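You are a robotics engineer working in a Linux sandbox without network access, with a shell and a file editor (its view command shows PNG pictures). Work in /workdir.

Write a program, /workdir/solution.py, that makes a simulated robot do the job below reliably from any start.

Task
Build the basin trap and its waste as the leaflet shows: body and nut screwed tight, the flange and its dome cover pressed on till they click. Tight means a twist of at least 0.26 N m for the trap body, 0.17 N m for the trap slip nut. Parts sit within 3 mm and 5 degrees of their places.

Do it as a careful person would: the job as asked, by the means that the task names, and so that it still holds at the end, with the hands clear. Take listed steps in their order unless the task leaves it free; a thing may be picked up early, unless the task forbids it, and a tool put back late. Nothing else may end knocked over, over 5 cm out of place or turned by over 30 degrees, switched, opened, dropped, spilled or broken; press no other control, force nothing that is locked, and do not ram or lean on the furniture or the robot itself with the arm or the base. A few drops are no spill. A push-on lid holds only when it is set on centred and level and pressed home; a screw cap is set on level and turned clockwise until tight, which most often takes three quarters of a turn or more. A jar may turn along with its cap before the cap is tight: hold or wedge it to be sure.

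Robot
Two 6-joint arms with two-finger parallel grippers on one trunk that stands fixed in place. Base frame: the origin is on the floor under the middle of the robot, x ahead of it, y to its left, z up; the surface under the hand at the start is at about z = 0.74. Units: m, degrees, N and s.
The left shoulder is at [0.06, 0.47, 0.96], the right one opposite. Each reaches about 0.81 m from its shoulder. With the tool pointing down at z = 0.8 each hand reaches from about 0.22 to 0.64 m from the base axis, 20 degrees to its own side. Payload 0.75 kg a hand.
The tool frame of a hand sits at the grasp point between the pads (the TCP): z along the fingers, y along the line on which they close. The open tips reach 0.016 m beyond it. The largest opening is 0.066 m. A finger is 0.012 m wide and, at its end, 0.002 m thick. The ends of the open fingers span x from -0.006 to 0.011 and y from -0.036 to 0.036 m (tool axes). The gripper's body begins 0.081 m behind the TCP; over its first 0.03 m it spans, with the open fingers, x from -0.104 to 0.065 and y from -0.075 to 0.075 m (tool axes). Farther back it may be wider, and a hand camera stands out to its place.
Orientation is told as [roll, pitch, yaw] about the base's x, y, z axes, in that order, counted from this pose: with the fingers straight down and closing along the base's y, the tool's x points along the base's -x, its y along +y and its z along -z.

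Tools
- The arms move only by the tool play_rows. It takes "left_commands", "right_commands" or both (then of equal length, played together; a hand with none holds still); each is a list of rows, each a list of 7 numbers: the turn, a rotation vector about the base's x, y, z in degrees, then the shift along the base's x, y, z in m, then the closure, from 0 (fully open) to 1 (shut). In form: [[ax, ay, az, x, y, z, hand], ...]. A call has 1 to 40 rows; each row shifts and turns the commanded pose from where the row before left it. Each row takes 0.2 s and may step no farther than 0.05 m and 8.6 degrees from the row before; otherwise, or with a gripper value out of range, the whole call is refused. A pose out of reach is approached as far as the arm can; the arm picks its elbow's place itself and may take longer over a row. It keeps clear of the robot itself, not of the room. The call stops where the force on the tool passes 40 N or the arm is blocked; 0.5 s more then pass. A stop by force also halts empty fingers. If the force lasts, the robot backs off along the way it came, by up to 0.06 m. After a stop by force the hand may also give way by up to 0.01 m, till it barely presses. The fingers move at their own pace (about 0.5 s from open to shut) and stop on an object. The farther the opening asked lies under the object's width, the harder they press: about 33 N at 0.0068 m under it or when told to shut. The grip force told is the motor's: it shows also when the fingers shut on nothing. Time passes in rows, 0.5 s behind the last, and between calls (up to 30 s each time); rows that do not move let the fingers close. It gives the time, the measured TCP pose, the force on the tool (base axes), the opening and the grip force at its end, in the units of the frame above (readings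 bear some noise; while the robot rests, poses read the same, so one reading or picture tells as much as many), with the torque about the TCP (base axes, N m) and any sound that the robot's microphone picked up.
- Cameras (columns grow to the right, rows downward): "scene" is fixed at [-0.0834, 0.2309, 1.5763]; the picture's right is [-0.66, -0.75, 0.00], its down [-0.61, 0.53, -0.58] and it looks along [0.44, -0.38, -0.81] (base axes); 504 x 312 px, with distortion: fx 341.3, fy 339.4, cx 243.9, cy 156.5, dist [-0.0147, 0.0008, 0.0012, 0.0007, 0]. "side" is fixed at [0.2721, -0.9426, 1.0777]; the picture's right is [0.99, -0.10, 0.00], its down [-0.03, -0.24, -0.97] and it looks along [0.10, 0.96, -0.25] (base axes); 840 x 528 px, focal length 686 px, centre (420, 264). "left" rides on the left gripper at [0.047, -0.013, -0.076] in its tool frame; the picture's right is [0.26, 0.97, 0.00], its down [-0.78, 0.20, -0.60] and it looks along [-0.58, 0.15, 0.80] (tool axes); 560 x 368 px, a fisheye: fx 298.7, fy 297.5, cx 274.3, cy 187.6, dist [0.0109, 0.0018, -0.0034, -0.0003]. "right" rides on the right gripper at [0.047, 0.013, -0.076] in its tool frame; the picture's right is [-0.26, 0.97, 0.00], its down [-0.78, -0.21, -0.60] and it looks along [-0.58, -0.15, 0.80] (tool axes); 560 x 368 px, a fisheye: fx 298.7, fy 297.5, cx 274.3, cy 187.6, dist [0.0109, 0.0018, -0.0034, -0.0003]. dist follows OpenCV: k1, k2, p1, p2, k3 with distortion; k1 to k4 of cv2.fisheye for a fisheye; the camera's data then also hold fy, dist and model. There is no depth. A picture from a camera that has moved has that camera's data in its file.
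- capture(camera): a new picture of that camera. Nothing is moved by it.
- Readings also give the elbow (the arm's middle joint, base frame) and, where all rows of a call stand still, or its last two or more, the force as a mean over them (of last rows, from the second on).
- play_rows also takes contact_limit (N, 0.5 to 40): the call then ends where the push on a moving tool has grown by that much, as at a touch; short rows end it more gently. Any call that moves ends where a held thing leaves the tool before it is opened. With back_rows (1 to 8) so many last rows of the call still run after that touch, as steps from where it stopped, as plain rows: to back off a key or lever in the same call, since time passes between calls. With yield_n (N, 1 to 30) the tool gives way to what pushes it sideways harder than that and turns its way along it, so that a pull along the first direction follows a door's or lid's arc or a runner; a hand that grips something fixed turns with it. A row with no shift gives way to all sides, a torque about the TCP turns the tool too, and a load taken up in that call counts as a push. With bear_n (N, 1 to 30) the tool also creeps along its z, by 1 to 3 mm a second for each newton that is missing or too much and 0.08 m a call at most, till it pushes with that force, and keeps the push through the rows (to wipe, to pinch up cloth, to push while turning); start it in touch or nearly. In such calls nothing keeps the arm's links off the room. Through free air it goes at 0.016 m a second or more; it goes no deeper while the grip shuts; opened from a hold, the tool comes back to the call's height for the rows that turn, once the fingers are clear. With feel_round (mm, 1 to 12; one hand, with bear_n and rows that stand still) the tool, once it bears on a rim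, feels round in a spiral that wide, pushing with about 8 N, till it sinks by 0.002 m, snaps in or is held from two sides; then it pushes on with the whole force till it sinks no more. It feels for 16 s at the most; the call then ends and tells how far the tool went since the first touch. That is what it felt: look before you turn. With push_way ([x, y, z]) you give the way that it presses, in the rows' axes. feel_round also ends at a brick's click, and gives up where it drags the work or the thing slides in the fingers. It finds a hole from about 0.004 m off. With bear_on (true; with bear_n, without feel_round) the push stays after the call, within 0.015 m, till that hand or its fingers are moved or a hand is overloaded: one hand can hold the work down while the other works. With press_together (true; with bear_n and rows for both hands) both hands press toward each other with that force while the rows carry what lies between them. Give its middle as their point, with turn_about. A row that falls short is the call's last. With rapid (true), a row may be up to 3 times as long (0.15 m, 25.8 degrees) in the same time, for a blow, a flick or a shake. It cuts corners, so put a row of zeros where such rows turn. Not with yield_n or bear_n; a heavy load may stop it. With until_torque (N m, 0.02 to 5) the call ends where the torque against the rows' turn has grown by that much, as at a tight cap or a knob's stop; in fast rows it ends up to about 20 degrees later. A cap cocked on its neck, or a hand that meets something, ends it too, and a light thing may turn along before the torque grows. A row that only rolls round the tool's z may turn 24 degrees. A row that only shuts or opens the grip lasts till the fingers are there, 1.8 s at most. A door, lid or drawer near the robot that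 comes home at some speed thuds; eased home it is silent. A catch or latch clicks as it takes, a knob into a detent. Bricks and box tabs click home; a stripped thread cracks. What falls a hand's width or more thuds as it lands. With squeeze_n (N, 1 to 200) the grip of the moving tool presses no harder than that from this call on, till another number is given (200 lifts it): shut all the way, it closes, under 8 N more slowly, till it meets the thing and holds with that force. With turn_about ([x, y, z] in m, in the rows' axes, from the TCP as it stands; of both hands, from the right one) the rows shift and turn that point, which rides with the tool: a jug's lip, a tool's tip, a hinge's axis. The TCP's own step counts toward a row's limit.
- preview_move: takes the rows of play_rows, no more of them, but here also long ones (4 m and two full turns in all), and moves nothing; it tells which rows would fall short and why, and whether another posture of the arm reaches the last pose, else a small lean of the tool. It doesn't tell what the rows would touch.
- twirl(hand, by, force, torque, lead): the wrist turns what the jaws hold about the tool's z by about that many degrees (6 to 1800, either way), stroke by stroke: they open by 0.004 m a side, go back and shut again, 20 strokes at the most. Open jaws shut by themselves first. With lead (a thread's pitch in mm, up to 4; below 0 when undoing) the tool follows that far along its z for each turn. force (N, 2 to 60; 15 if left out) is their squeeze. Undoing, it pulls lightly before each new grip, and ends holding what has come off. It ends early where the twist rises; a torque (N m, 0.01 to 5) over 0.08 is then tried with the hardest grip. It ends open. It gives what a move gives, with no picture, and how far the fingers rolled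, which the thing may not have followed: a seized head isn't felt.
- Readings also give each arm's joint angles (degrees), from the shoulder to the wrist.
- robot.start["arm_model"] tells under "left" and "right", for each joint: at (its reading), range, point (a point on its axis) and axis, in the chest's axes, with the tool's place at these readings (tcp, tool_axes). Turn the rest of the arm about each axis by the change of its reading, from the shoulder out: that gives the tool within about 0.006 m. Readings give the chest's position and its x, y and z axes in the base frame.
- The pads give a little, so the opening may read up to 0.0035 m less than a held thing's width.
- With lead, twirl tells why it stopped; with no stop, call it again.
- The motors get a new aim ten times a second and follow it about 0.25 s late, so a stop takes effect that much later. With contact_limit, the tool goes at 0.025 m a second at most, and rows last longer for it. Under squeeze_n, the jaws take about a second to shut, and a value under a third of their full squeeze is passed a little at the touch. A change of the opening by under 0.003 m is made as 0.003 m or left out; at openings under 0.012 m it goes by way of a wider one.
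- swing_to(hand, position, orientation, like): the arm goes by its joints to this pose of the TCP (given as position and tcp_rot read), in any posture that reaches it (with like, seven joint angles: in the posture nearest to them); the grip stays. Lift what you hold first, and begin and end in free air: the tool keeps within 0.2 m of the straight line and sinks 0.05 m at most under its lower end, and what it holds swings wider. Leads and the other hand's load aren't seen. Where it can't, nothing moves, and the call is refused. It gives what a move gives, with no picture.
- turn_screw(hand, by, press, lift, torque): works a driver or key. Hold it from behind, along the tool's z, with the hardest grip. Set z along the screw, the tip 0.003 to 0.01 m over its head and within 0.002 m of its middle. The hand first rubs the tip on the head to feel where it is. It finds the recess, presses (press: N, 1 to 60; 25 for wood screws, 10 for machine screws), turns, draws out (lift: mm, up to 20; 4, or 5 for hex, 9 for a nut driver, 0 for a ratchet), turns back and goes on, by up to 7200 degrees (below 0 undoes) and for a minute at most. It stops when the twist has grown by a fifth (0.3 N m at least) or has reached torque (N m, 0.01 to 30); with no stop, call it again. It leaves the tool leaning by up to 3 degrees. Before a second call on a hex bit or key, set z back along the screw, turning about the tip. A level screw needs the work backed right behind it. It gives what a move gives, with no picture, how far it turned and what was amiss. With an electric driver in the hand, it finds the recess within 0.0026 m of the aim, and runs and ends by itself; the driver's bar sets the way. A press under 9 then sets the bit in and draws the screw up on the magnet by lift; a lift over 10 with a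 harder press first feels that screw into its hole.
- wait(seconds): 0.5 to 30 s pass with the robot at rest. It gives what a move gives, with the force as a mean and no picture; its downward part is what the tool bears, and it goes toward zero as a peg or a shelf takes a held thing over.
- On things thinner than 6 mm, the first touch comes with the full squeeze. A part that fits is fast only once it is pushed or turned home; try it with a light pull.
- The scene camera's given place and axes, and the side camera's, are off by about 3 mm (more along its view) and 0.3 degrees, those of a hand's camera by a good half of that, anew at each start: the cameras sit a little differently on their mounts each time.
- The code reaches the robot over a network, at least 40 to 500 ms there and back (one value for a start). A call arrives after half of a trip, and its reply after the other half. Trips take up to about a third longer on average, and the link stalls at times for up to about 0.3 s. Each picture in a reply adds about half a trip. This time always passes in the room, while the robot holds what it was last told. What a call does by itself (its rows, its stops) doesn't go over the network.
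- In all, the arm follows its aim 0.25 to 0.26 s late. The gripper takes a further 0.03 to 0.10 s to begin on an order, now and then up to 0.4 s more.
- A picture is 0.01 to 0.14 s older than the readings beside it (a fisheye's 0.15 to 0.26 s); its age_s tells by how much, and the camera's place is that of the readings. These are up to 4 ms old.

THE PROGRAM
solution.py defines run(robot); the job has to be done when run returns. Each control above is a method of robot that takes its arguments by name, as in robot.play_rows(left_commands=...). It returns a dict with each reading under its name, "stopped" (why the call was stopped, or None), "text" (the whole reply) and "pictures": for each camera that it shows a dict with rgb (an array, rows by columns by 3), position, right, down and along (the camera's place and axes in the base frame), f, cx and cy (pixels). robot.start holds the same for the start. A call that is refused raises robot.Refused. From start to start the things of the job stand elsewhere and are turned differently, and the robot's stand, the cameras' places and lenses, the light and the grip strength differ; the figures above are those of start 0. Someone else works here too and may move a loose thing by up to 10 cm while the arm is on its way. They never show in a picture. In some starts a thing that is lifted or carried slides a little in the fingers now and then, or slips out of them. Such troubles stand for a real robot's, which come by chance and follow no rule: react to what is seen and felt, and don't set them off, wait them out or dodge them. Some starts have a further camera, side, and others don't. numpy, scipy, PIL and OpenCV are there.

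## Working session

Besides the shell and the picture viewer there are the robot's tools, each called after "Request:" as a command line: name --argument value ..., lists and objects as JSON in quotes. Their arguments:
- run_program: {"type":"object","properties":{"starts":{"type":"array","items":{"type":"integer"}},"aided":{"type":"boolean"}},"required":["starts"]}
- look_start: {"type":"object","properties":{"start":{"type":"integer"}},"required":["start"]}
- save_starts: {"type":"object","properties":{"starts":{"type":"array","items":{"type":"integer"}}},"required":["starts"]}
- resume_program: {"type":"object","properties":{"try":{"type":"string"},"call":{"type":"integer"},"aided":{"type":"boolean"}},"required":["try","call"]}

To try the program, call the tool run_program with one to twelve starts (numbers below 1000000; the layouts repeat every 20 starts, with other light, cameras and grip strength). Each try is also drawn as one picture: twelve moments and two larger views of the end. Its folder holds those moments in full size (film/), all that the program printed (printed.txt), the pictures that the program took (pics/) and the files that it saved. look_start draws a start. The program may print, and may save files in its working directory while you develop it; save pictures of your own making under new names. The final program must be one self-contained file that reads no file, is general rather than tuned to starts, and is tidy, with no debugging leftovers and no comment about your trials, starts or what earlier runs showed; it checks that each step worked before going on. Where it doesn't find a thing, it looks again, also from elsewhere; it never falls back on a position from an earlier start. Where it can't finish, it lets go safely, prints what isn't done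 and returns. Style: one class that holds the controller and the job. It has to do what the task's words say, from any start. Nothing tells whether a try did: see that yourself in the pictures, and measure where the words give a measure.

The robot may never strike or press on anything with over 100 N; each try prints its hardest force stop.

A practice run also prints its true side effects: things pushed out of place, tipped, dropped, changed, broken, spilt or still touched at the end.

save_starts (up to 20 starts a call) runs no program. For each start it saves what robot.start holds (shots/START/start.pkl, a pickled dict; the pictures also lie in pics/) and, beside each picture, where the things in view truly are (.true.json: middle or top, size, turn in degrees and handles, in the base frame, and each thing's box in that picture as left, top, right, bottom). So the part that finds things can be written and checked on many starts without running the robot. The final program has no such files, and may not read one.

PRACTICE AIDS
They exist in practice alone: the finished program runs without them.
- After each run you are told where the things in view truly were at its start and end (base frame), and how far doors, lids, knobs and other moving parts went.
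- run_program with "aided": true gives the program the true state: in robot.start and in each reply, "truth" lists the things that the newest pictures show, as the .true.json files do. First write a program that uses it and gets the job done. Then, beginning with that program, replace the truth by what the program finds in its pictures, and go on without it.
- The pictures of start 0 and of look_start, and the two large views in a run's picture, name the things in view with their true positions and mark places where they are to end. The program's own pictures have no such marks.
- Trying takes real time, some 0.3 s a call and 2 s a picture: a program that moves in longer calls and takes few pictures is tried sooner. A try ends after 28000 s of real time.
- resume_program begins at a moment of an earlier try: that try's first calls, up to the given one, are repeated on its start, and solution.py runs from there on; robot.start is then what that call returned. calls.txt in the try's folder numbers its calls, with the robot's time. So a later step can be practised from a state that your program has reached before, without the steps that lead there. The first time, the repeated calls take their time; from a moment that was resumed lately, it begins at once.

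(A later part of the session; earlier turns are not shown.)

```bash
cd /workdir && cat src/q_job.py src/z_run.py
```

```text
    # -------------------------------------------------------------- the job

    def in_the_way(self, site):
        """The loose parts that lie too near a site; the seal is gone before the stack grows."""
        return [part for part in self.parts_but(*self.stack) if part.name != "bowl" and
                distance_to(site + np.outer([0.005, 0.04], Z), [part]).min() < (0.04 if part.name == "seal" else 0.075)]

    def choose_site(self):
        """The spot of the board where one hand can work upright, the other can help, and little is in the way."""
        bowl = self.parts["bowl"]
        spots = self.board_spots(0.04)
        if bowl.pose[2, 2] > 0.999 and beyond_board(bowl.pose[:3, 3]) < -0.035:
            spots = np.vstack([spots, bowl.pose[:3, 3] * [1, 1, 0]])
        spots = spots[(distance_to(spots + Z * 0.003, self.fixtures) > 0.04) & (self.off_platform(spots) > 0.05)]
        near, far = self.reaches(spots)
        costs = 1500 * np.maximum(near - 0.52, 0) + 1000 * np.maximum(far - 0.56, 0) + 30 * far
        costs += 6 * (np.linalg.norm(spots - bowl.pose[:3, 3], axis=1) > 0.002)
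        costs += [7 * len(self.in_the_way(spot)) for spot in spots]
        return spots[costs.argmin()]

    def clear_site(self):
        for _ in range(8):
            for part in self.in_the_way(self.site)[:1]:
                self.restage(part)
        if self.in_the_way(self.site):
            raise Setback("the site could not be cleared")

    def place_bowl(self, bowl):
        self.site = self.choose_site()
        self.clear_site()
        if np.linalg.norm(bowl.pose[:3, 3] - self.site) > 0.004:
            places = [(0, place) for place in all_round(self.site)]
            self.set_down(self.fetch(bowl, places, 0.02), places)
        if bowl.pose[2, 2] < 0.999:
            raise Setback("the bowl does not stand level")
        self.stack = [bowl]

    def sight(self, arm):
        """See with both hands how the held part lies against the one that it goes onto."""
        part, base = arm.held, self.parts[RECIPES[self.step].onto]
        shots = [self.look(arm), self.look(self.other(arm))]
        self.check_hold(arm, shots[0])
        self.square_up()
        if self.find_stack(shots) < 0.03:
            raise Setback("the stack is not where it was")
        lean = {"pipe": 2 * ("nut" not in self.done), "basket": 1}.get(base.name, 0)
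        freedom = play_of(base, [1, 1, 0.3], [lean, lean, 0], centre=base.pose[:3, 3])
        others = self.parts_but(part, base)
        seek(base, shots, [part, *others], freedom, 12)
        polish([(part, self.hold_freedom(arm, 0.5)), (base, freedom)], shots, others, MM)
        arm.hold = inverse(shots[0].tool) @ part.pose

    def mount(self, part):
        """Fetch a part and lower it into or over the stack; return the arm, which still holds it."""
        how, wound = RECIPES[part.name], part.name == "body"
        hover = max(how.meets, self.stack_top())
        rise = hover + 0.014 - how.freed
        arm = self.fetch(part, [(0, place) for place in all_round(self.on_axis(how.freed))], rise, wound)
        self.offered = part.name
        self.bring(arm, [(0, place) for place in all_round(self.on_axis(how.freed))], rise, wound)
        self.watch(arm, hover)
        self.sight(arm)
        for miss in [0 * Z, 0 * Z, *circle(6) * 0.6 * MM, *circle(6) * 1.2 * MM]:
            self.settle(arm, self.tool_for(arm, self.on_axis(hover + 0.005)), MM, 2)
            self.sight(arm)
            self.settle(arm, self.tool_for(arm, self.on_axis(how.meets + 0.004) + miss), 1.2 * MM, 3)
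            self.dip(arm, carry(arm.hold, Z * (hover - how.meets)), self.on_axis(hover) + miss,
                     min(how.meets - how.freed, 0.004))
            self.lower(arm, self.tool_for(arm, self.on_axis(how.freed) + miss), 9)
            self.sight(arm)
            height = part.pose[2, 3]
            aside = np.linalg.norm(part.pose[:3, 3] - self.on_axis(height))
            leeway = 7 if height < how.meets - 0.004 else 1.2 if part.name == "seal" else 2
            if height < max(how.freed + 0.002, how.meets - 0.006) and aside < leeway * MM:
                return arm
        raise Setback("the %s would not go on" % part.name)

    def push_home(self, part, across=None):
        """Push a part down the stack with both fingertips, till it clicks or gives no more; return the arm."""
        how, gap = RECIPES[part.name], PUSH_GAP[part.name]
        self.park_both()

        def touching(axes):
            return np.array([PAD_MIDDLE + 0.006 * np.clip(-axes[2, 0] / 0.15, -1, 1) * (gap > 0), 0, TIP])

        def tips_at(height, axes):
            return pose(self.on_axis(height) - axes @ touching(axes), axes)

        top = self.stack_top()
        start = top + 0.005
        tools = [(0.5 * abs(slant) + (0 if across is None else 30 * abs(slanted(around, 0)[:, 1] @ across)),
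                  tips_at(start, slanted(around, slant)))
                 for around in range(0, 360, 15) for slant in (-20, -10, 0, 10, 20)]
        push = min(filter(None, (self.easiest(arm, tools, gap, but=self.stack) for arm in self.arms)),
                   key=lambda option: option.cost, default=None)
        if push is None:
            raise Setback("no hand can press on the %s" % part.name)
        arm, axes = push.arm, push.tool[:3, :3]
        self.travel(arm, push.near[1])
        self.find_stack([self.look(arm)])
        self.set_grip(arm, gap)
        self.settle(arm, tips_at(start, axes), 1.2 * MM, 3)
        self.dip(arm, touching(axes), self.on_axis(top), 0.002)
        most, past = (36, 0.005) if part.name in CLICKING else (30 if part.name == "seal" else 15, 0.5 * MM)
        self.lower(arm, tips_at(how.seat + part.height - past, axes), most, lambda: part.name in self.clicked)
        self.ease(arm)
        self.draw_back(arm, start - carry(self.tool(arm), touching(axes))[2] + 0.02)
        self.set_grip(arm, FULL_GAP)
        return arm

    def seat(self, part, arm):
        """Push a part that is on the stack till it is home, turning the hand from one push to the next."""
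        across = None
        for pushes in range(5):
            if part.name in self.clicked:
                return
            leeway = (-np.inf, 0, 1, 1.5, 1.8)[pushes] if part.name in CLICKING else (1.8, 1.8, 4, 4.5, 4.5)[pushes]
            if self.inspect(arm, part) < leeway * MM:
                return
            arm = self.push_home(part, across)
            across = self.tool(arm)[:3, 1]
        raise Setback("the %s would not go home" % part.name)

    def take_hold(self, part):
        """Grip a threaded part from straight above, with the wrist wound back; return the arm."""
        gap, foot = RECIPES[part.name].width + 0.012, self.stack[0].pose[:3, 3]
        arm = min(self.arms, key=lambda arm: np.linalg.norm(foot - self.shoulder(arm)))
        self.park(self.other(arm))

        def grip_at(axes):
            return pose(self.stack[0].pose[:3, 3] * [1, 1, 0] + Z * part.pose[2, 3], axes) @ grasp(part.name, 0)

        take = self.easiest(arm, [(0, shifted(grip_at(turn(Z * yaw)), Z * 0.005)) for yaw in range(0, 360, 10)],
                            gap, wound=True)
        if take is None:
            raise Setback("no hand can turn the %s" % part.name)
        self.set_grip(arm, gap)
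        self.travel(arm, take.near[0])
        shot = self.look(arm)
        self.find_stack([shot], 2)
        freedom = play_of(part, [0.5, 0.5, 2], [1, 1, 0])
        seek(part, [shot], self.parts_but(part), freedom, 12)
        polish([(part, freedom)], [shot], self.parts_but(part))
        self.settle(arm, grip_at(take.tool[:3, :3] @ FINGERS_DOWN), 0.6 * MM, 4)
        self.close_on(arm, part)
        return arm

    def follow_thread(self, part, turned_by):
        """Note that a part has been screwed on by an angle."""
        foot = self.stack[0].pose[:3, 3]
        part.pose = turned(part.pose, turn(-Z * turned_by), foot)
        part.pose[2, 3] = max(part.pose[2, 3] - PITCH * turned_by / 360, foot[2] + RECIPES[part.name].seat)

    def stroke(self, arm, part):
        """Turn a gripped part clockwise as far as the wrist goes. While the thread runs freely,
        pressing down keeps the bowl from turning along."""
        axis, start, done = self.stack[0].pose[:3, 3], self.tool(arm), 0
        start = turned(start, turn_onto(start[:3, 2], -Z), carry(start, Z * TIP))
        while wrist_room(arm) > 10:
            step, sunk, path = min(45, wrist_room(arm)), self.tool(arm)[2, 3] - start[2, 3], [arm.q]
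            for angle_on in np.linspace(0, step, int(step / 8) + 2)[1:]:
                goal = turned(start, turn(-Z * (done + angle_on)), axis)
                path.append(self.joints(arm, shifted(goal, Z * (sunk - PITCH * angle_on / 360)), path[-1]))
                if path[-1] is None:
                    raise Setback("the hand cannot follow the %s round" % part.name)
            self.steer(arm, path[1:], False, -Z * 18)
            self.follow_thread(part, step)
            done += step

    def lift_stack(self, arm, height):
        """Raise the stack, which a hand grips by a threaded part, to that height over the board."""
        self.lifter, before = arm, self.tool(arm)
        self.go(arm, shifted(before, Z * (height - self.stack[0].pose[2, 3])), free=False)
        move_along(self.stack, shifted(self.stack[0].pose, (self.tool(arm) - before)[:3, 3]))

    def stand_stack(self):
        """Lower the lifted stack till the board bears it."""
        arm, self.lifter, place = self.lifter, None, self.stack[0].pose
        standing = shifted(self.tool(arm), -Z * place[2, 3])
        move_along(self.stack, pose(carry(standing, Z * 0.01) * [1, 1, 0], place[:3, :3]))
        self.settle(arm, shifted(standing, Z * 0.01), MM, 3)
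        self.lower(arm, shifted(standing, -Z * 3 * MM), 9)

    def brace(self, arm):
        """Lift the stack till the other hand has room to hold the bowl from the side, and hold it."""
        helper, bowl = self.other(arm), self.stack[0]

        def grip_at(held):
            return shifted(pose(bowl.pose[:3, 3]) @ held, -Z * 0.009)

        for height in (0.055, 0.08, 0.11):
            self.lift_stack(arm, height)
            take = self.easiest(helper, [(0, grip_at(grasp("bowl", around, slant))) for around in range(0, 360, 10)
                                         for slant in (-90, -80, -70)], FULL_GAP)
            if take and (height > 0.1 or take.crowding < 8 and self.route(helper, take.near[1])):
                break
        else:
            raise Setback("no hand can hold the bowl")
        held = inverse(grip_at(np.eye(4))) @ take.tool
        self.set_grip(helper, FULL_GAP)
        self.travel(helper, take.near[1])
        if self.find_stack([self.look(helper)], 4) < 0.02:
            raise Setback("the lifted stack is not where it should be")
        self.settle(helper, backed(grip_at(held), 0.025), MM, 2)
        if self.settle(helper, grip_at(held), 0.7 * MM, 4) > 2.5 * MM:
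            raise Setback("the fingers would not go round the bowl")
        self.close_on(helper, bowl)

    def twist(self, arm, readings):
        """The twist (N m) with which a hand turns clockwise, as the mean of some readings."""
        twists = [self.reply[arm.name + "_torque"][2]]
        while len(twists) < readings:
            self.play(arm, [arm.aim])
            twists.append(self.reply[arm.name + "_torque"][2])
        return np.mean(twists)

    def wind(self, arm, part):
        """Turn a gripped part by the wrist alone, in steps that shrink as the twist grows, since the
        thread may end hard; tell whether it came tight. The wrist's own friction adds to the readings."""
        twist, enough = 0, TIGHT[part.name] + 0.15
        while wrist_room(arm) > 3:
            step = np.clip((enough - twist) / 0.15 + 0.4, 0.7, 2)
            self.play(arm, [arm.aim + np.eye(6)[5] * MIRROR[arm.name] * step])
            self.follow_thread(part, step)
            twist = self.twist(arm, 1)
            if twist > enough and self.twist(arm, 4) > enough - 0.02:
                return True
        return False

    def tighten(self, arm, part):
        """Turn a gripped part while the other hand holds the bowl; tell whether it came tight."""
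        self.brace(arm)
        tight = self.wind(arm, part)
        self.ease(arm)
        self.let_go(self.other(arm), FULL_GAP, 0.05)
        self.park(self.other(arm))
        self.stand_stack()
        return tight

    def screw(self, part, arm=None):
        """Screw a part down till it is tight, beginning with the arm that holds it, if one does."""
        for grips_made in range(9):
            arm = arm or self.take_hold(part)
            self.park(self.other(arm))
            arm.held, tight = None, False
            if part.pose[2, 3] - RECIPES[part.name].seat > (2 if grips_made < 6 else 4) * MM:
                self.stroke(arm, part)
            else:
                tight = self.tighten(arm, part)
            self.let_go(arm, RECIPES[part.name].width + 0.012, 0.04 if tight else 0.006)
            if tight:
                shots = [self.look(arm), *self.watch(arm, part.pose[2, 3] + part.height)]
                self.search_stack(shots, 2, 0.008)
                if self.height_over_seat(part, shots) > 3 * MM:
                    raise Setback("the %s is stiff, but not home" % part.name)
                return
            arm = None
        raise Setback("the %s would not come tight" % part.name)

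    def build_in(self, name):
        """Do one step of the leaflet, from however far it has got."""
        if name not in self.parts:
            raise Setback("the %s is not to be seen" % name)
        part, arm = self.parts[name], self.arms[1]
        if name == "bowl":
            return self.place_bowl(part)
        self.site = self.stack[0].pose[:3, 3] * [1, 1, 0]
        if part is not self.stack[-1]:
            arm = self.mount(part)
            self.stack.append(part)
            if name == "body":
                return self.screw(part, arm)
            self.let_go(arm, opening_for(name))
            self.set_grip(arm, FULL_GAP)
        if name in TIGHT:
            self.inspect(arm, part)
            self.screw(part)
        else:
            self.seat(part, arm)
        return None

    def free_hand(self, arm):
        """Put down what a hand holds, or let it go where it is already on the stack; then draw back."""
        part = arm.held
        if arm is self.lifter:
            self.stand_stack()
        elif part and not grips(arm, part):
            del self.parts[part.name]
        elif part and not (self.stack and distance_to(part.pose[None, :3, 3], self.stack)[0] < -4 * MM):
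            self.steer(arm, self.way_up(arm, arm.q, 0.02) or [arm.q])
            self.set_down(arm, [(0, arm.source)] + self.upright_places(part) + self.lying_places(part))
        arm.held = None
        if np.abs(arm.q - HOME).max() > 3:
            self.ease(arm)
            self.set_grip(arm, min(arm.gap + 0.009, FULL_GAP))
            self.draw_back(arm, 0.04)
        self.set_grip(arm, FULL_GAP)
        self.park(arm)

    def free_hands(self):
        """Empty both hands and send them home, first the one that only looks on."""
        for arm in sorted(self.arms, key=lambda arm: (bool(arm.held) or arm is self.lifter, -self.clearance(arm, arm.q))):
            self.free_hand(arm)

    def work(self):
        """Find the things and do the steps that are left."""
        if self.leaflet is None:
            shots = self.survey()
            self.leaflet = find_leaflet(shots)
            self.take_stock(shots)
        else:
            self.free_hands()
            self.take_stock()
        self.carry_on()

    def carry_on(self):
        for self.step in RECIPES:
            if self.step not in self.done:
                self.build_in(self.step)
                self.done.append(self.step)
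                self.square_up()
        self.park_both()

    def build(self):
        """Do the job, starting afresh from a look round after each setback, refused call or failed fit."""
        for _ in range(12):
            try:
                return self.work()
            except Exception as setback:
                print("Setback:", setback)
        with suppress(Exception):
            self.free_hands()
        print("Not done:", ", ".join(name for name in RECIPES if name not in self.done))
        return None


def run(robot):
    TrapBuilder(robot).build()
```

```bash
cd /workdir && cat dev/lib.py dev/harness.py dev/show.sh dev/sub.py dev/view.py dev/views.py dev/calls.py; ls dev; ls runs | wc -l; du -sh runs; df -h /workdir | tail -1
```

```text
"""exec-able: loads src + helpers for offline work"""
import glob,sys,pickle,time
exec(''.join(open(f).read() for f in sorted(glob.glob('/workdir/src/*.py'))))
sys.path.insert(0,'/workdir/dev'); from cam0 import sheet
np.set_printoptions(precision=2,suppress=True,linewidth=220)
def rundir(n,s=None): return sorted(glob.glob('/workdir/runs/%03d_start%s'%(n,'*' if s is None else s)))[0]
def load_shots(n,s=None,a=-1,b=1e9):
    out=[]
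    for d in pickle.load(open(rundir(n,s)+'/shots.pkl','rb')):
        if not a<=d.get('n',0)<=b: continue
        sh=SimpleNamespace(**d)
        if sh.image.ndim<3: sh.image=cv2.GaussianBlur(cv2.imdecode(sh.image,1).astype(np.float32),(0,0),.7)
        sh.image=sh.image.astype(np.float32); out.append(sh)
    return out
def bgr(shot): return np.ascontiguousarray(np.clip(shot.image[...,::-1],0,255).astype(np.uint8))
def save(ims,cols,name='a'): cv2.imwrite('/workdir/v/%s.png'%name,sheet(ims,cols))
def text(im,t,at=(3,14),col=(0,255,255),s=.45): cv2.putText(im,str(t),at,0,s,(0,0,0),3); cv2.putText(im,str(t),at,0,s,col,1); return im
def overlay(s,parts,centre=None,w=160,size=400,col=(0,0,255),gamma=1,others=()):
    c=project(s,centre if centre is not None else carry(parts[0].pose,Z*SHAPES[parts[0].name][0].tubes[:,3].max()/2)); k=size/w
    im=cv2.resize(cv2.getRectSubPix(bgr(s),(w,w),tuple(map(float,np.clip(c,-500,1000)))),(size,size),interpolation=cv2.INTER_CUBIC); eye=s.camera[:3,3]
    im=(255*(im/255.)**gamma).astype(np.uint8)
    for p in parts:
        pts,_=edges_of(p,eye,4*np.linalg.norm(eye-p.pose[:3,3])/300); pts=pts[~hidden(pts,eye,[*parts,*others])]
        for u in (project(s,pts)-c)*k+(size-1)/2:
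            if abs(u).max()<2000: cv2.circle(im,(int(u[0]*8),int(u[1]*8)),7,col if p.name!='washer' else (255,255,0),-1,cv2.LINE_AA,3)
    return im[::-1,::-1].copy()
def P(name,T): return new_part(name,T)
def truth_pose(truth,n):
    b=truth['board']; B=inverse(pose([*b['centre'][:2],.748],turn(Z*(b['yaw']+90)))); t=truth[n]
    c=carry(B,t['centre']); R=turn(Z*(t['yaw']-b['yaw']-90))
    return pose(c-R@[0.013*(n=='body'),0,t['size'][2]/2],R)
def survey_of(l): return load_shots(28+(l>=10),20+l)
def state_of(l): return pickle.load(open(rundir(28+(l>=10),20+l)+'/ck_cal.pkl','rb'))
def centre_of(truth,n):
    b=truth['board']; return carry(inverse(pose([*b['centre'][:2],.748],turn(Z*(b['yaw']+90)))),truth[n]['centre'])
def builder_of(path):
    n,state,truth=pickle.load(open(path,'rb')); b=TrapBuilder.__new__(TrapBuilder); vars(b).update(offered=None, lifter=None); vars(b).update(state); b.truth=truth; return b


# ================================================================== dev harness (never in the final file)
import resource, pickle, time, base64, zlib, traceback
np.set_printoptions(precision=2, suppress=True, linewidth=220)
KEYS = {'bowl': 'bowl', 'seal': 'seal', 'pipe': 'pipe', 'washer': 'washer', 'slip ring': 'ring', 'basket': 'basket', 'body': 'body',
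        'nut': 'nut', 'flange': 'flange', 'dome': 'dome', 'teal work board': 'board', 'leaflet': 'leaflet'}
LOG = []
TRUTH = {}
def note_truth(r):
    for t in r.get('truth') or []:
        for k, n in KEYS.items():
            if k in t['name'] and (n != 'leaflet') == ('leaflet' not in t['name']): TRUTH[n] = t
class Spy:
    def __init__(s, robot, n=0):
        s._r = robot; s.start = robot.start; s.n = n; note_truth(robot.start)
        LOG.append(('start', {}, {}, n))
    def __getattr__(s, name):
        f = getattr(s._r, name)
        if name == 'Refused': return f
        def call(**kw):
            r = f(**kw); s.n += 1; note_truth(r)
            LOG.append((name, kw, {k: v for k, v in r.items() if k not in ('pictures', 'truth') and (k != 'text' or name != 'capture')}, s.n))
            if name == 'capture': s.png = cv2.imencode('.png', r['pictures'][kw['camera']]['rgb'])[1]
            else:
                snd = [l for l in r.get('text', '').split('\n') if any(w in l.lower() for w in ('sound', 'click', 'thud', 'heard', 'crack'))]
                if snd: print('   [%d] SOUND' % s.n, snd)
            return r
        return call
def board_frame():
    b = TRUTH['board']; return pose([*b['centre'][:2], 0.748], turn(Z * (b['yaw'] + 90)))
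def true_at(n): return carry(inverse(board_frame()), TRUTH[n]['centre'])
def tell(*names):
    for n in names:
        t = TRUTH.get(n)
        if t: print('     truth', n, true_at(n) * 1e3, 'yaw', t['yaw'], 'tilt', t['tilt'], 'z', (np.array(t['foot_top_z']) - .748) * 1e3)
SHOTS = []
RECENT = []
def keep(shot, tag='', png=None):
    shot.slim = dict(hand=shot.hand, q=shot.q, gap=shot.gap, lens=shot.lens, image=png, tag=tag, truth=dict(TRUTH)); SHOTS.append(shot.slim)
    RECENT.append(shot); sync(); del RECENT[:-14]
    if len(SHOTS) > 14: del RECENT[:-2]
    return shot
def sync():
    for sh in RECENT: sh.slim.update(tool=sh.tool, camera=sh.camera, balance=getattr(sh, 'balance', None))
def dump():
    sync(); pickle.dump(SHOTS, open('shots.pkl', 'wb')); pickle.dump(LOG, open('log.pkl', 'wb'))
def checkpoint(b, name):
    pickle.dump((b.robot.n, {k: v for k, v in vars(b).items() if k not in ('robot', 'reply')}, dict(TRUTH)), open('ck_%s.pkl' % name, 'wb'))
    print('checkpoint', name, 'call', b.robot.n)
def builder(robot, cls=None):
    cls = cls or TrapBuilder
    if CHECKPOINT is None: return cls(Spy(robot))
    n, state, truth = pickle.loads(zlib.decompress(base64.b85decode(CHECKPOINT)))
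    TRUTH.update(truth); b = cls.__new__(cls); vars(b).update(offered=None, lifter=None); vars(b).update(state); b.robot = Spy(robot, n)
    if 'left_position' in robot.start: b.read(robot.start)
    return b
def run(robot):
    t = time.process_time()
    try: experiment(robot)
    except (Exception, KeyboardInterrupt): print(traceback.format_exc()[-1500:]); print(' ' * 1900); print(traceback.format_exc()[-100:])
    dump(); print('cpu', round(time.process_time() - t, 1), 'MB', resource.getrusage(resource.RUSAGE_SELF).ru_maxrss // 1024, 'calls', len(LOG), 'pictures', sum(l[0] == 'capture' for l in LOG))
show () 
{ 
    s=$1;
    a=$2;
    b=$3;
    awk -v a=$a -v b=$b '{n=$0; sub(/^ *\[/,"",n); n=n+0; if(n>=a&&n<=b&&$0!~/stock|tighten|PROBE/) print}' runs/041_start$s/printed.txt | cut -c1-250;
    echo
}
def sub(f,*pairs):
    f='/workdir/'+f; s=open(f).read()
    for a,b in pairs:
        assert s.count(a)==1,(f,a,s.count(a)); s=s.replace(a,b)
    open(f,'w').write(s)
def cut(f,a,b,new):
    f='/workdir/'+f; s=open(f).read(); i=s.index(a); j=s.index(b,i) if b else len(s); open(f,'w').write(s[:i]+new+s[j:])
"""python dev/view.py RUN START from to [w] : overlays of the shots taken between two calls"""
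exec(open('/workdir/dev/lib.py').read())
n,s,a,b=map(int,sys.argv[1:5]); w=int(sys.argv[5]) if len(sys.argv)>5 else 0
ims=[]
for sh in load_shots(n,s,a,b):
    parts=[P(k,T) for k,T in sh.drawn.items()]; sh.camera=getattr(sh,'cam_used',sh.camera)
    if w:
        c=sh.drawn.get(sh.tag); c=carry(c,Z*new_part(sh.tag).height/2) if c is not None else None
        im=overlay(sh,parts,c,w,420,gamma=.8)
    else:
        im=bgr(sh); eye=sh.camera[:3,3]
        for p in parts:
            pts,_=edges_of(p,eye,4*np.linalg.norm(eye-p.pose[:3,3])/300); pts=pts[~hidden(pts,eye,parts)]
            for u in project(sh,pts):
                if abs(u).max()<2000: cv2.circle(im,(int(u[0]*8),int(u[1]*8)),5,(0,0,255) if p.name!='washer' else (255,255,0),-1,cv2.LINE_AA,3)
        im=im[::-1,::-1].copy()
    ims.append(text(im,'%d %s %s'%(sh.n,sh.hand,sh.tag)))
save(ims,(4 if len(ims)>6 else 3 if len(ims)>4 else 2) if w else 3 if len(ims)>4 else 2); print(len(ims))
"""python dev/views.py RUN cols START:from:to ... : full overlays from several tries"""
exec(open('/workdir/dev/lib.py').read())
n,cols=int(sys.argv[1]),int(sys.argv[2]); ims=[]
for spec in sys.argv[3:]:
    s,a,b=map(int,spec.split(':'))
    for sh in load_shots(n,s,a,b):
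        parts=[P(k,T) for k,T in sh.drawn.items()]
        im=bgr(sh); eye=sh.camera[:3,3]
        for p in parts:
            pts,_=edges_of(p,eye,5*np.linalg.norm(eye-p.pose[:3,3])/300); pts=pts[~hidden(pts,eye,parts)]
            for u in project(sh,pts):
                if abs(u).max()<2000: cv2.circle(im,(int(u[0]*8),int(u[1]*8)),4,(0,0,255) if p.name!='washer' else (255,255,0),-1,cv2.LINE_AA,3)
        ims.append(text(im[::-1,::-1].copy(),'%d: %d %s %s'%(s,sh.n,sh.hand,sh.tag)))
save(ims,cols); print(len(ims))
exec(open('/workdir/dev/lib.py').read())
n,s,a,b=map(int,sys.argv[1:5]); L=pickle.load(open(rundir(n,s)+'/log.pkl','rb'))
for name,kw,r,k in L:
    if a<=k<=b and name=='play_rows':
        h='left' if 'left_commands' in kw else 'right'; R=np.array(kw[h+'_commands'])
        print(k,h[0],len(R),'cmd',R[:,3:6].sum(0)*1e3,R[:,:3].sum(0),'pos',np.array(r[h+'_position'])*1e3,'F',r[h+'_ft_force'],'T',r[h+'_torque'],'gap %.1f'%(r[h+'_finger_gap']*1e3),(r['stopped'] or '')[:20])
        if len(sys.argv)>5 and k==b: print(R[:,3:6]*1e3, r[h+'_joint angles'], r['text'][:600])
base0.py
br.py
calls.py
cam0.py
col.py
det0.py
det1.py
det2.py
det3.py
det4.py
det5.py
det6.py
det7.py
div.py
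fit0.py
fit1.py
fric.py
fric2.py
harness.py
k2.py
kin0.py
layouts.py
lib.py
loc0.py
lp.py
ls.py
ly.py
meas.py
plot.py
pp.py
prof.py
rows.py
s1.py
s2.py
s3.py
s4.py
shape.py
show.py
show.sh
slack.py
smoke.py
stiff.py
sub.py
surv.py
t_cal.py
tq.py
v1.py
view.py
views.py
zoom.py
82
4.8G	runs
/dev/vda        252G  6.3G   75G   8% /
```

```bash
cd /workdir && grep -n "stock\|doubts\|SETBACK\|=== STEP" runs/041_start55/printed.txt | cut -c1-220 | head -150
```

```text
2:[50 132s] doubts [] found 10
3:[50 132s] stock washer at [-10.0, 225.5, 7.1] tilt 0.0  | true mid [-10.0, 225.0, 10.0] tilt 0 z [7.0, 14.0]
4:[50 132s] stock ring at [-89.9, 225.4, 7.0] tilt 0.0  | true mid [-90.0, 225.0, 8.0] tilt 0 z [7.0, 10.0]
5:[50 132s] stock body at [66.8, 16.2, 30.1] tilt 94.2  | true mid [88.0, 54.0, 26.0] tilt 94 z [-10.0, 61.0]
6:[50 132s] stock bowl at [-130.2, -9.5, 0.4] tilt 0.0  | true mid [-130.0, -9.0, 25.0] tilt 0 z [0.0, 50.0]
7:[50 132s] stock nut at [-107.0, -115.3, 0.1] tilt 0.0  | true mid [-107.0, -115.0, 12.0] tilt 0 z [0.0, 24.0]
8:[50 132s] stock pipe at [122.1, -56.7, 0.1] tilt 0.0  | true mid [122.0, -56.0, 52.0] tilt 0 z [0.0, 105.0]
9:[50 132s] stock basket at [57.8, 325.0, -7.9] tilt 0.0  | true mid [57.0, 324.0, 11.0] tilt 0 z [-8.0, 30.0]
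10:[50 132s] stock seal at [-75.0, 136.2, 6.9] tilt 0.0  | true mid [-75.0, 135.0, 9.0] tilt 0 z [7.0, 11.0]
11:[50 132s] stock flange at [-45.6, -280.7, -3.5] tilt 13.8  | true mid [-45.0, -286.0, 19.0] tilt 13 z [-12.0, 50.0]
12:[50 132s] stock dome at [-132.4, -196.5, -0.0] tilt 0.0  | true mid [-132.0, -196.0, 7.0] tilt 0 z [0.0, 15.0]
14:[50 132s] === STEP bowl
27:[78 202s] === STEP seal
54:[175 401s] === STEP body
107:[493 859s] SETBACK the body is stiff, but not home ['work', 'work', 'carry_on', 'build_in', 'build_in', 'screw']
111:[527 957s] doubts [[170.2, -119.2, 6.5]] found 9
112:[532 988s] doubts [[200.4, 45.9, 33.0], [119.8, -265.3, 6.7]] found 9
113:[538 1026s] stock bowl at [-109.7, 58.6, 0.0] tilt 0.0  | true mid [-110.0, 59.0, 25.0] tilt 0 z [0.0, 50.0]
114:[538 1026s] stock seal at [-109.7, 58.6, 36.0] tilt 0.0  | true mid [-111.0, 59.0, 38.0] tilt 0 z [36.0, 40.0]
115:[538 1026s] stock washer at [-9.6, 225.3, 7.2] tilt 0.0  | true mid [-10.0, 225.0, 10.0] tilt 0 z [7.0, 14.0]
116:[538 1026s] stock ring at [-89.8, 225.2, 7.1] tilt 0.0  | true mid [-90.0, 225.0, 8.0] tilt 0 z [7.0, 10.0]
117:[538 1026s] stock body at [-109.8, 58.9, 40.0] tilt 0.2  | true mid [-124.0, 57.0, 81.0] tilt 0 z [40.0, 122.0]
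118:[538 1026s] stock nut at [-107.0, -115.4, 0.1] tilt 0.0  | true mid [-107.0, -115.0, 12.0] tilt 0 z [0.0, 24.0]
119:[538 1026s] stock pipe at [122.5, -56.4, 0.1] tilt 0.0  | true mid [122.0, -56.0, 52.0] tilt 0 z [0.0, 105.0]
120:[538 1026s] stock basket at [57.9, 325.2, -7.9] tilt 0.0  | true mid [57.0, 324.0, 11.0] tilt 0 z [-8.0, 30.0]
121:[538 1026s] stock flange at [-45.7, -280.4, -3.3] tilt 13.9  | true mid [-45.0, -286.0, 19.0] tilt 13 z [-12.0, 50.0]
123:[538 1026s] === STEP body
139:[658 1182s] SETBACK the body is not on the stack ['work', 'carry_on', 'build_in', 'build_in', 'screw', 'inspect', 'inspect']
142:[691 1276s] doubts [[199.4, -19.0, 36.7], [-170.3, -50.9, 20.2], [122.8, 259.3, 7.2]] found 9
143:[713 1359s] doubts [[189.1, -102.6, 37.1]] found 10
144:[719 1400s] stock bowl at [-108.0, 62.6, 0.0] tilt 0.0  | true mid [-109.0, 62.0, 25.0] tilt 0 z [0.0, 50.0]
145:[719 1400s] stock seal at [-108.0, 62.6, 36.0] tilt 0.0  | true mid [-110.0, 63.0, 38.0] tilt 0 z [36.0, 40.0]
146:[719 1400s] stock washer at [-10.0, 225.4, 7.1] tilt 0.0  | true mid [-10.0, 225.0, 10.0] tilt 0 z [7.0, 14.0]
147:[719 1400s] stock ring at [-90.0, 225.3, 7.0] tilt 0.0  | true mid [-90.0, 225.0, 8.0] tilt 0 z [7.0, 10.0]
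148:[719 1400s] stock body at [-108.5, 62.6, 39.5] tilt 0.1  | true mid [-123.0, 63.0, 81.0] tilt 0 z [40.0, 122.0]
149:[719 1400s] stock nut at [-106.7, -115.2, 0.0] tilt 0.0  | true mid [-107.0, -115.0, 12.0] tilt 0 z [0.0, 24.0]
150:[719 1400s] stock pipe at [122.2, -56.8, 0.1] tilt 0.0  | true mid [122.0, -56.0, 52.0] tilt 0 z [0.0, 105.0]
151:[719 1400s] stock basket at [57.7, 325.0, -7.9] tilt 0.0  | true mid [57.0, 324.0, 11.0] tilt 0 z [-8.0, 30.0]
152:[719 1400s] stock flange at [-45.5, -280.7, -3.6] tilt 13.6  | true mid [-45.0, -286.0, 19.0] tilt 13 z [-12.0, 50.0]
153:[719 1400s] stock dome at [-131.8, -196.5, -0.0] tilt 0.0  | true mid [-132.0, -196.0, 7.0] tilt 0 z [0.0, 15.0]
155:[719 1400s] === STEP body
174:[833 1555s] === STEP pipe
194:[880 1652s] === STEP washer
228:[980 1849s] SETBACK the washer is not on the stack ['work', 'carry_on', 'build_in', 'build_in', 'seat', 'inspect', 'inspect']
231:[1012 1936s] doubts [[-105.7, -29.2, 3.5], [163.5, -139.8, 7.1]] found 9
232:[1027 1995s] doubts [[-137.4, -197.4, 7.5]] found 9
233:[1027 1995s] stock bowl at [-106.7, 61.8, 0.0] tilt 0.0  | true mid [-107.0, 61.0, 25.0] tilt 0 z [0.0, 50.0]
234:[1027 1995s] stock seal at [-106.7, 61.8, 36.0] tilt 0.0  | true mid [-107.0, 62.0, 38.0] tilt 0 z [36.0, 40.0]
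235:[1027 1995s] stock body at [-106.7, 61.8, 40.0] tilt 0.0  | true mid [-120.0, 63.0, 81.0] tilt 0 z [40.0, 122.0]
236:[1027 1995s] stock pipe at [-106.7, 61.8, 66.0] tilt 0.0  | true mid [-107.0, 62.0, 118.0] tilt 0 z [66.0, 171.0]
237:[1027 1995s] stock washer at [-106.2, -29.7, 0.2] tilt 0.0  | true mid [-107.0, -30.0, 3.0] tilt 0 z [0.0, 7.0]
238:[1027 1995s] stock ring at [-89.7, 225.4, 7.1] tilt 0.0  | true mid [-90.0, 225.0, 8.0] tilt 0 z [7.0, 10.0]
239:[1027 1995s] stock nut at [-106.7, -115.2, 0.3] tilt 0.0  | true mid [-107.0, -115.0, 12.0] tilt 0 z [0.0, 24.0]
240:[1027 1995s] stock basket at [58.1, 325.1, -7.9] tilt 0.0  | true mid [57.0, 324.0, 11.0] tilt 0 z [-8.0, 30.0]
241:[1027 1995s] stock flange at [-45.0, -282.0, -4.0] tilt 12.3  | true mid [-45.0, -286.0, 19.0] tilt 13 z [-12.0, 50.0]
243:[1027 1995s] === STEP washer
262:[1065 2073s] === STEP ring
281:[1106 2153s] === STEP nut
335:[1437 2623s] === STEP flange
357:[1513 2783s] === STEP basket
376:[1558 2864s] === STEP dome
377:[1558 2864s] SETBACK the dome is not to be seen ['work', 'work', 'carry_on', 'build_in', 'build_in']
380:[1590 2950s] doubts [[150.4, -239.4, 7.5]] found 9
381:[1595 2972s] doubts [[87.2, -462.9, -0.5]] found 9
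382:[1595 2972s] stock bowl at [-102.7, 54.8, 0.0] tilt 0.0  | true mid [-103.0, 54.0, 25.0] tilt 0 z [0.0, 50.0]
383:[1595 2972s] stock seal at [-102.7, 54.8, 36.0] tilt 0.0  | true mid [-103.0, 55.0, 38.0] tilt 0 z [36.0, 40.0]
384:[1595 2972s] stock body at [-102.7, 54.8, 40.0] tilt 0.0  | true mid [-112.0, 64.0, 81.0] tilt 0 z [40.0, 122.0]
385:[1595 2972s] stock pipe at [-102.7, 54.8, 66.0] tilt 0.0  | true mid [-103.0, 55.0, 118.0] tilt 0 z [66.0, 171.0]
386:[1595 2972s] stock washer at [-102.7, 54.8, 122.0] tilt 0.0  | true mid [-103.0, 54.0, 125.0] tilt 0 z [122.0, 129.0]
387:[1595 2972s] stock ring at [-102.7, 54.8, 129.0] tilt 0.0  | true mid [-103.0, 54.0, 130.0] tilt 0 z [129.0, 132.0]
388:[1595 2972s] stock nut at [-102.7, 54.8, 112.0] tilt 0.0  | true mid [-103.0, 54.0, 124.0] tilt 0 z [112.0, 136.0]
389:[1595 2972s] stock flange at [-102.7, 54.8, 155.0] tilt 0.0  | true mid [-103.0, 55.0, 178.0] tilt 0 z [155.0, 201.0]
390:[1595 2972s] stock basket at [-102.7, 54.8, 177.0] tilt 0.0  | true mid [-103.0, 54.0, 196.0] tilt 0 z [177.0, 216.0]
392:[1595 2972s] === STEP dome
393:[1595 2972s] SETBACK the dome is not to be seen ['work', 'work', 'carry_on', 'build_in', 'build_in']
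396:[1619 3037s] doubts [[-23.8, 271.1, 7.1]] found 9
397:[1625 3061s] doubts [[163.9, -107.5, 7.1]] found 9
398:[1625 3061s] stock bowl at [-102.3, 54.5, 0.0] tilt 0.0  | true mid [-103.0, 54.0, 25.0] tilt 0 z [0.0, 50.0]
399:[1625 3061s] stock seal at [-102.3, 54.5, 36.0] tilt 0.0  | true mid [-103.0, 55.0, 38.0] tilt 0 z [36.0, 40.0]
400:[1625 3061s] stock body at [-102.3, 54.5, 40.0] tilt 0.0  | true mid [-112.0, 64.0, 81.0] tilt 0 z [40.0, 122.0]
401:[1625 3061s] stock pipe at [-102.3, 54.5, 66.0] tilt 0.0  | true mid [-103.0, 55.0, 118.0] tilt 0 z [66.0, 171.0]
402:[1625 3061s] stock washer at [-102.3, 54.5, 122.0] tilt 0.0  | true mid [-103.0, 54.0, 125.0] tilt 0 z [122.0, 129.0]
403:[1625 3061s] stock ring at [-102.3, 54.5, 129.0] tilt 0.0  | true mid [-103.0, 54.0, 130.0] tilt 0 z [129.0, 132.0]
404:[1625 3061s] stock nut at [-102.3, 54.5, 112.0] tilt 0.0  | true mid [-103.0, 54.0, 124.0] tilt 0 z [112.0, 136.0]
405:[1625 3061s] stock flange at [-102.3, 54.5, 155.0] tilt 0.0  | true mid [-103.0, 55.0, 178.0] tilt 0 z [155.0, 201.0]
406:[1625 3061s] stock basket at [-102.3, 54.5, 177.0] tilt 0.0  | true mid [-103.0, 54.0, 196.0] tilt 0 z [177.0, 216.0]
408:[1625 3061s] === STEP dome
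409:[1625 3061s] SETBACK the dome is not to be seen ['work', 'work', 'carry_on', 'build_in', 'build_in']
412:[1649 3127s] doubts [[-22.2, 266.4, 7.5]] found 9
413:[1654 3152s] doubts [[74.8, -465.9, -0.5]] found 9
414:[1654 3152s] stock bowl at [-102.5, 54.7, 0.0] tilt 0.0  | true mid [-103.0, 54.0, 25.0] tilt 0 z [0.0, 50.0]
415:[1654 3152s] stock seal at [-102.5, 54.7, 36.0] tilt 0.0  | true mid [-103.0, 55.0, 38.0] tilt 0 z [36.0, 40.0]
416:[1654 3152s] stock body at [-102.5, 54.7, 40.0] tilt 0.0  | true mid [-112.0, 64.0, 81.0] tilt 0 z [40.0, 122.0]
417:[1654 3152s] stock pipe at [-102.5, 54.7, 66.0] tilt 0.0  | true mid [-103.0, 55.0, 118.0] tilt 0 z [66.0, 171.0]
418:[1654 3152s] stock washer at [-102.5, 54.7, 122.0] tilt 0.0  | true mid [-103.0, 54.0, 125.0] tilt 0 z [122.0, 129.0]
419:[1654 3152s] stock ring at [-102.5, 54.7, 129.0] tilt 0.0  | true mid [-103.0, 54.0, 130.0] tilt 0 z [129.0, 132.0]
420:[1654 3152s] stock nut at [-102.5, 54.7, 112.0] tilt 0.0  | true mid [-103.0, 54.0, 124.0] tilt 0 z [112.0, 136.0]
421:[1654 3152s] stock flange at [-102.5, 54.7, 155.0] tilt 0.0  | true mid [-103.0, 55.0, 178.0] tilt 0 z [155.0, 201.0]
422:[1654 3152s] stock basket at [-102.5, 54.7, 177.0] tilt 0.0  | true mid [-103.0, 54.0, 196.0] tilt 0 z [177.0, 216.0]
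424:[1654 3152s] === STEP dome
425:[1654 3152s] SETBACK the dome is not to be seen ['work', 'work', 'carry_on', 'build_in', 'build_in']
438:    if s.setbacks > MAX_SETBACKS: raise KeyboardInterrupt('too many setbacks')
```

```bash
cd /workdir && python dev/views.py 41 4 55:1560:1595
```

```text
12
```

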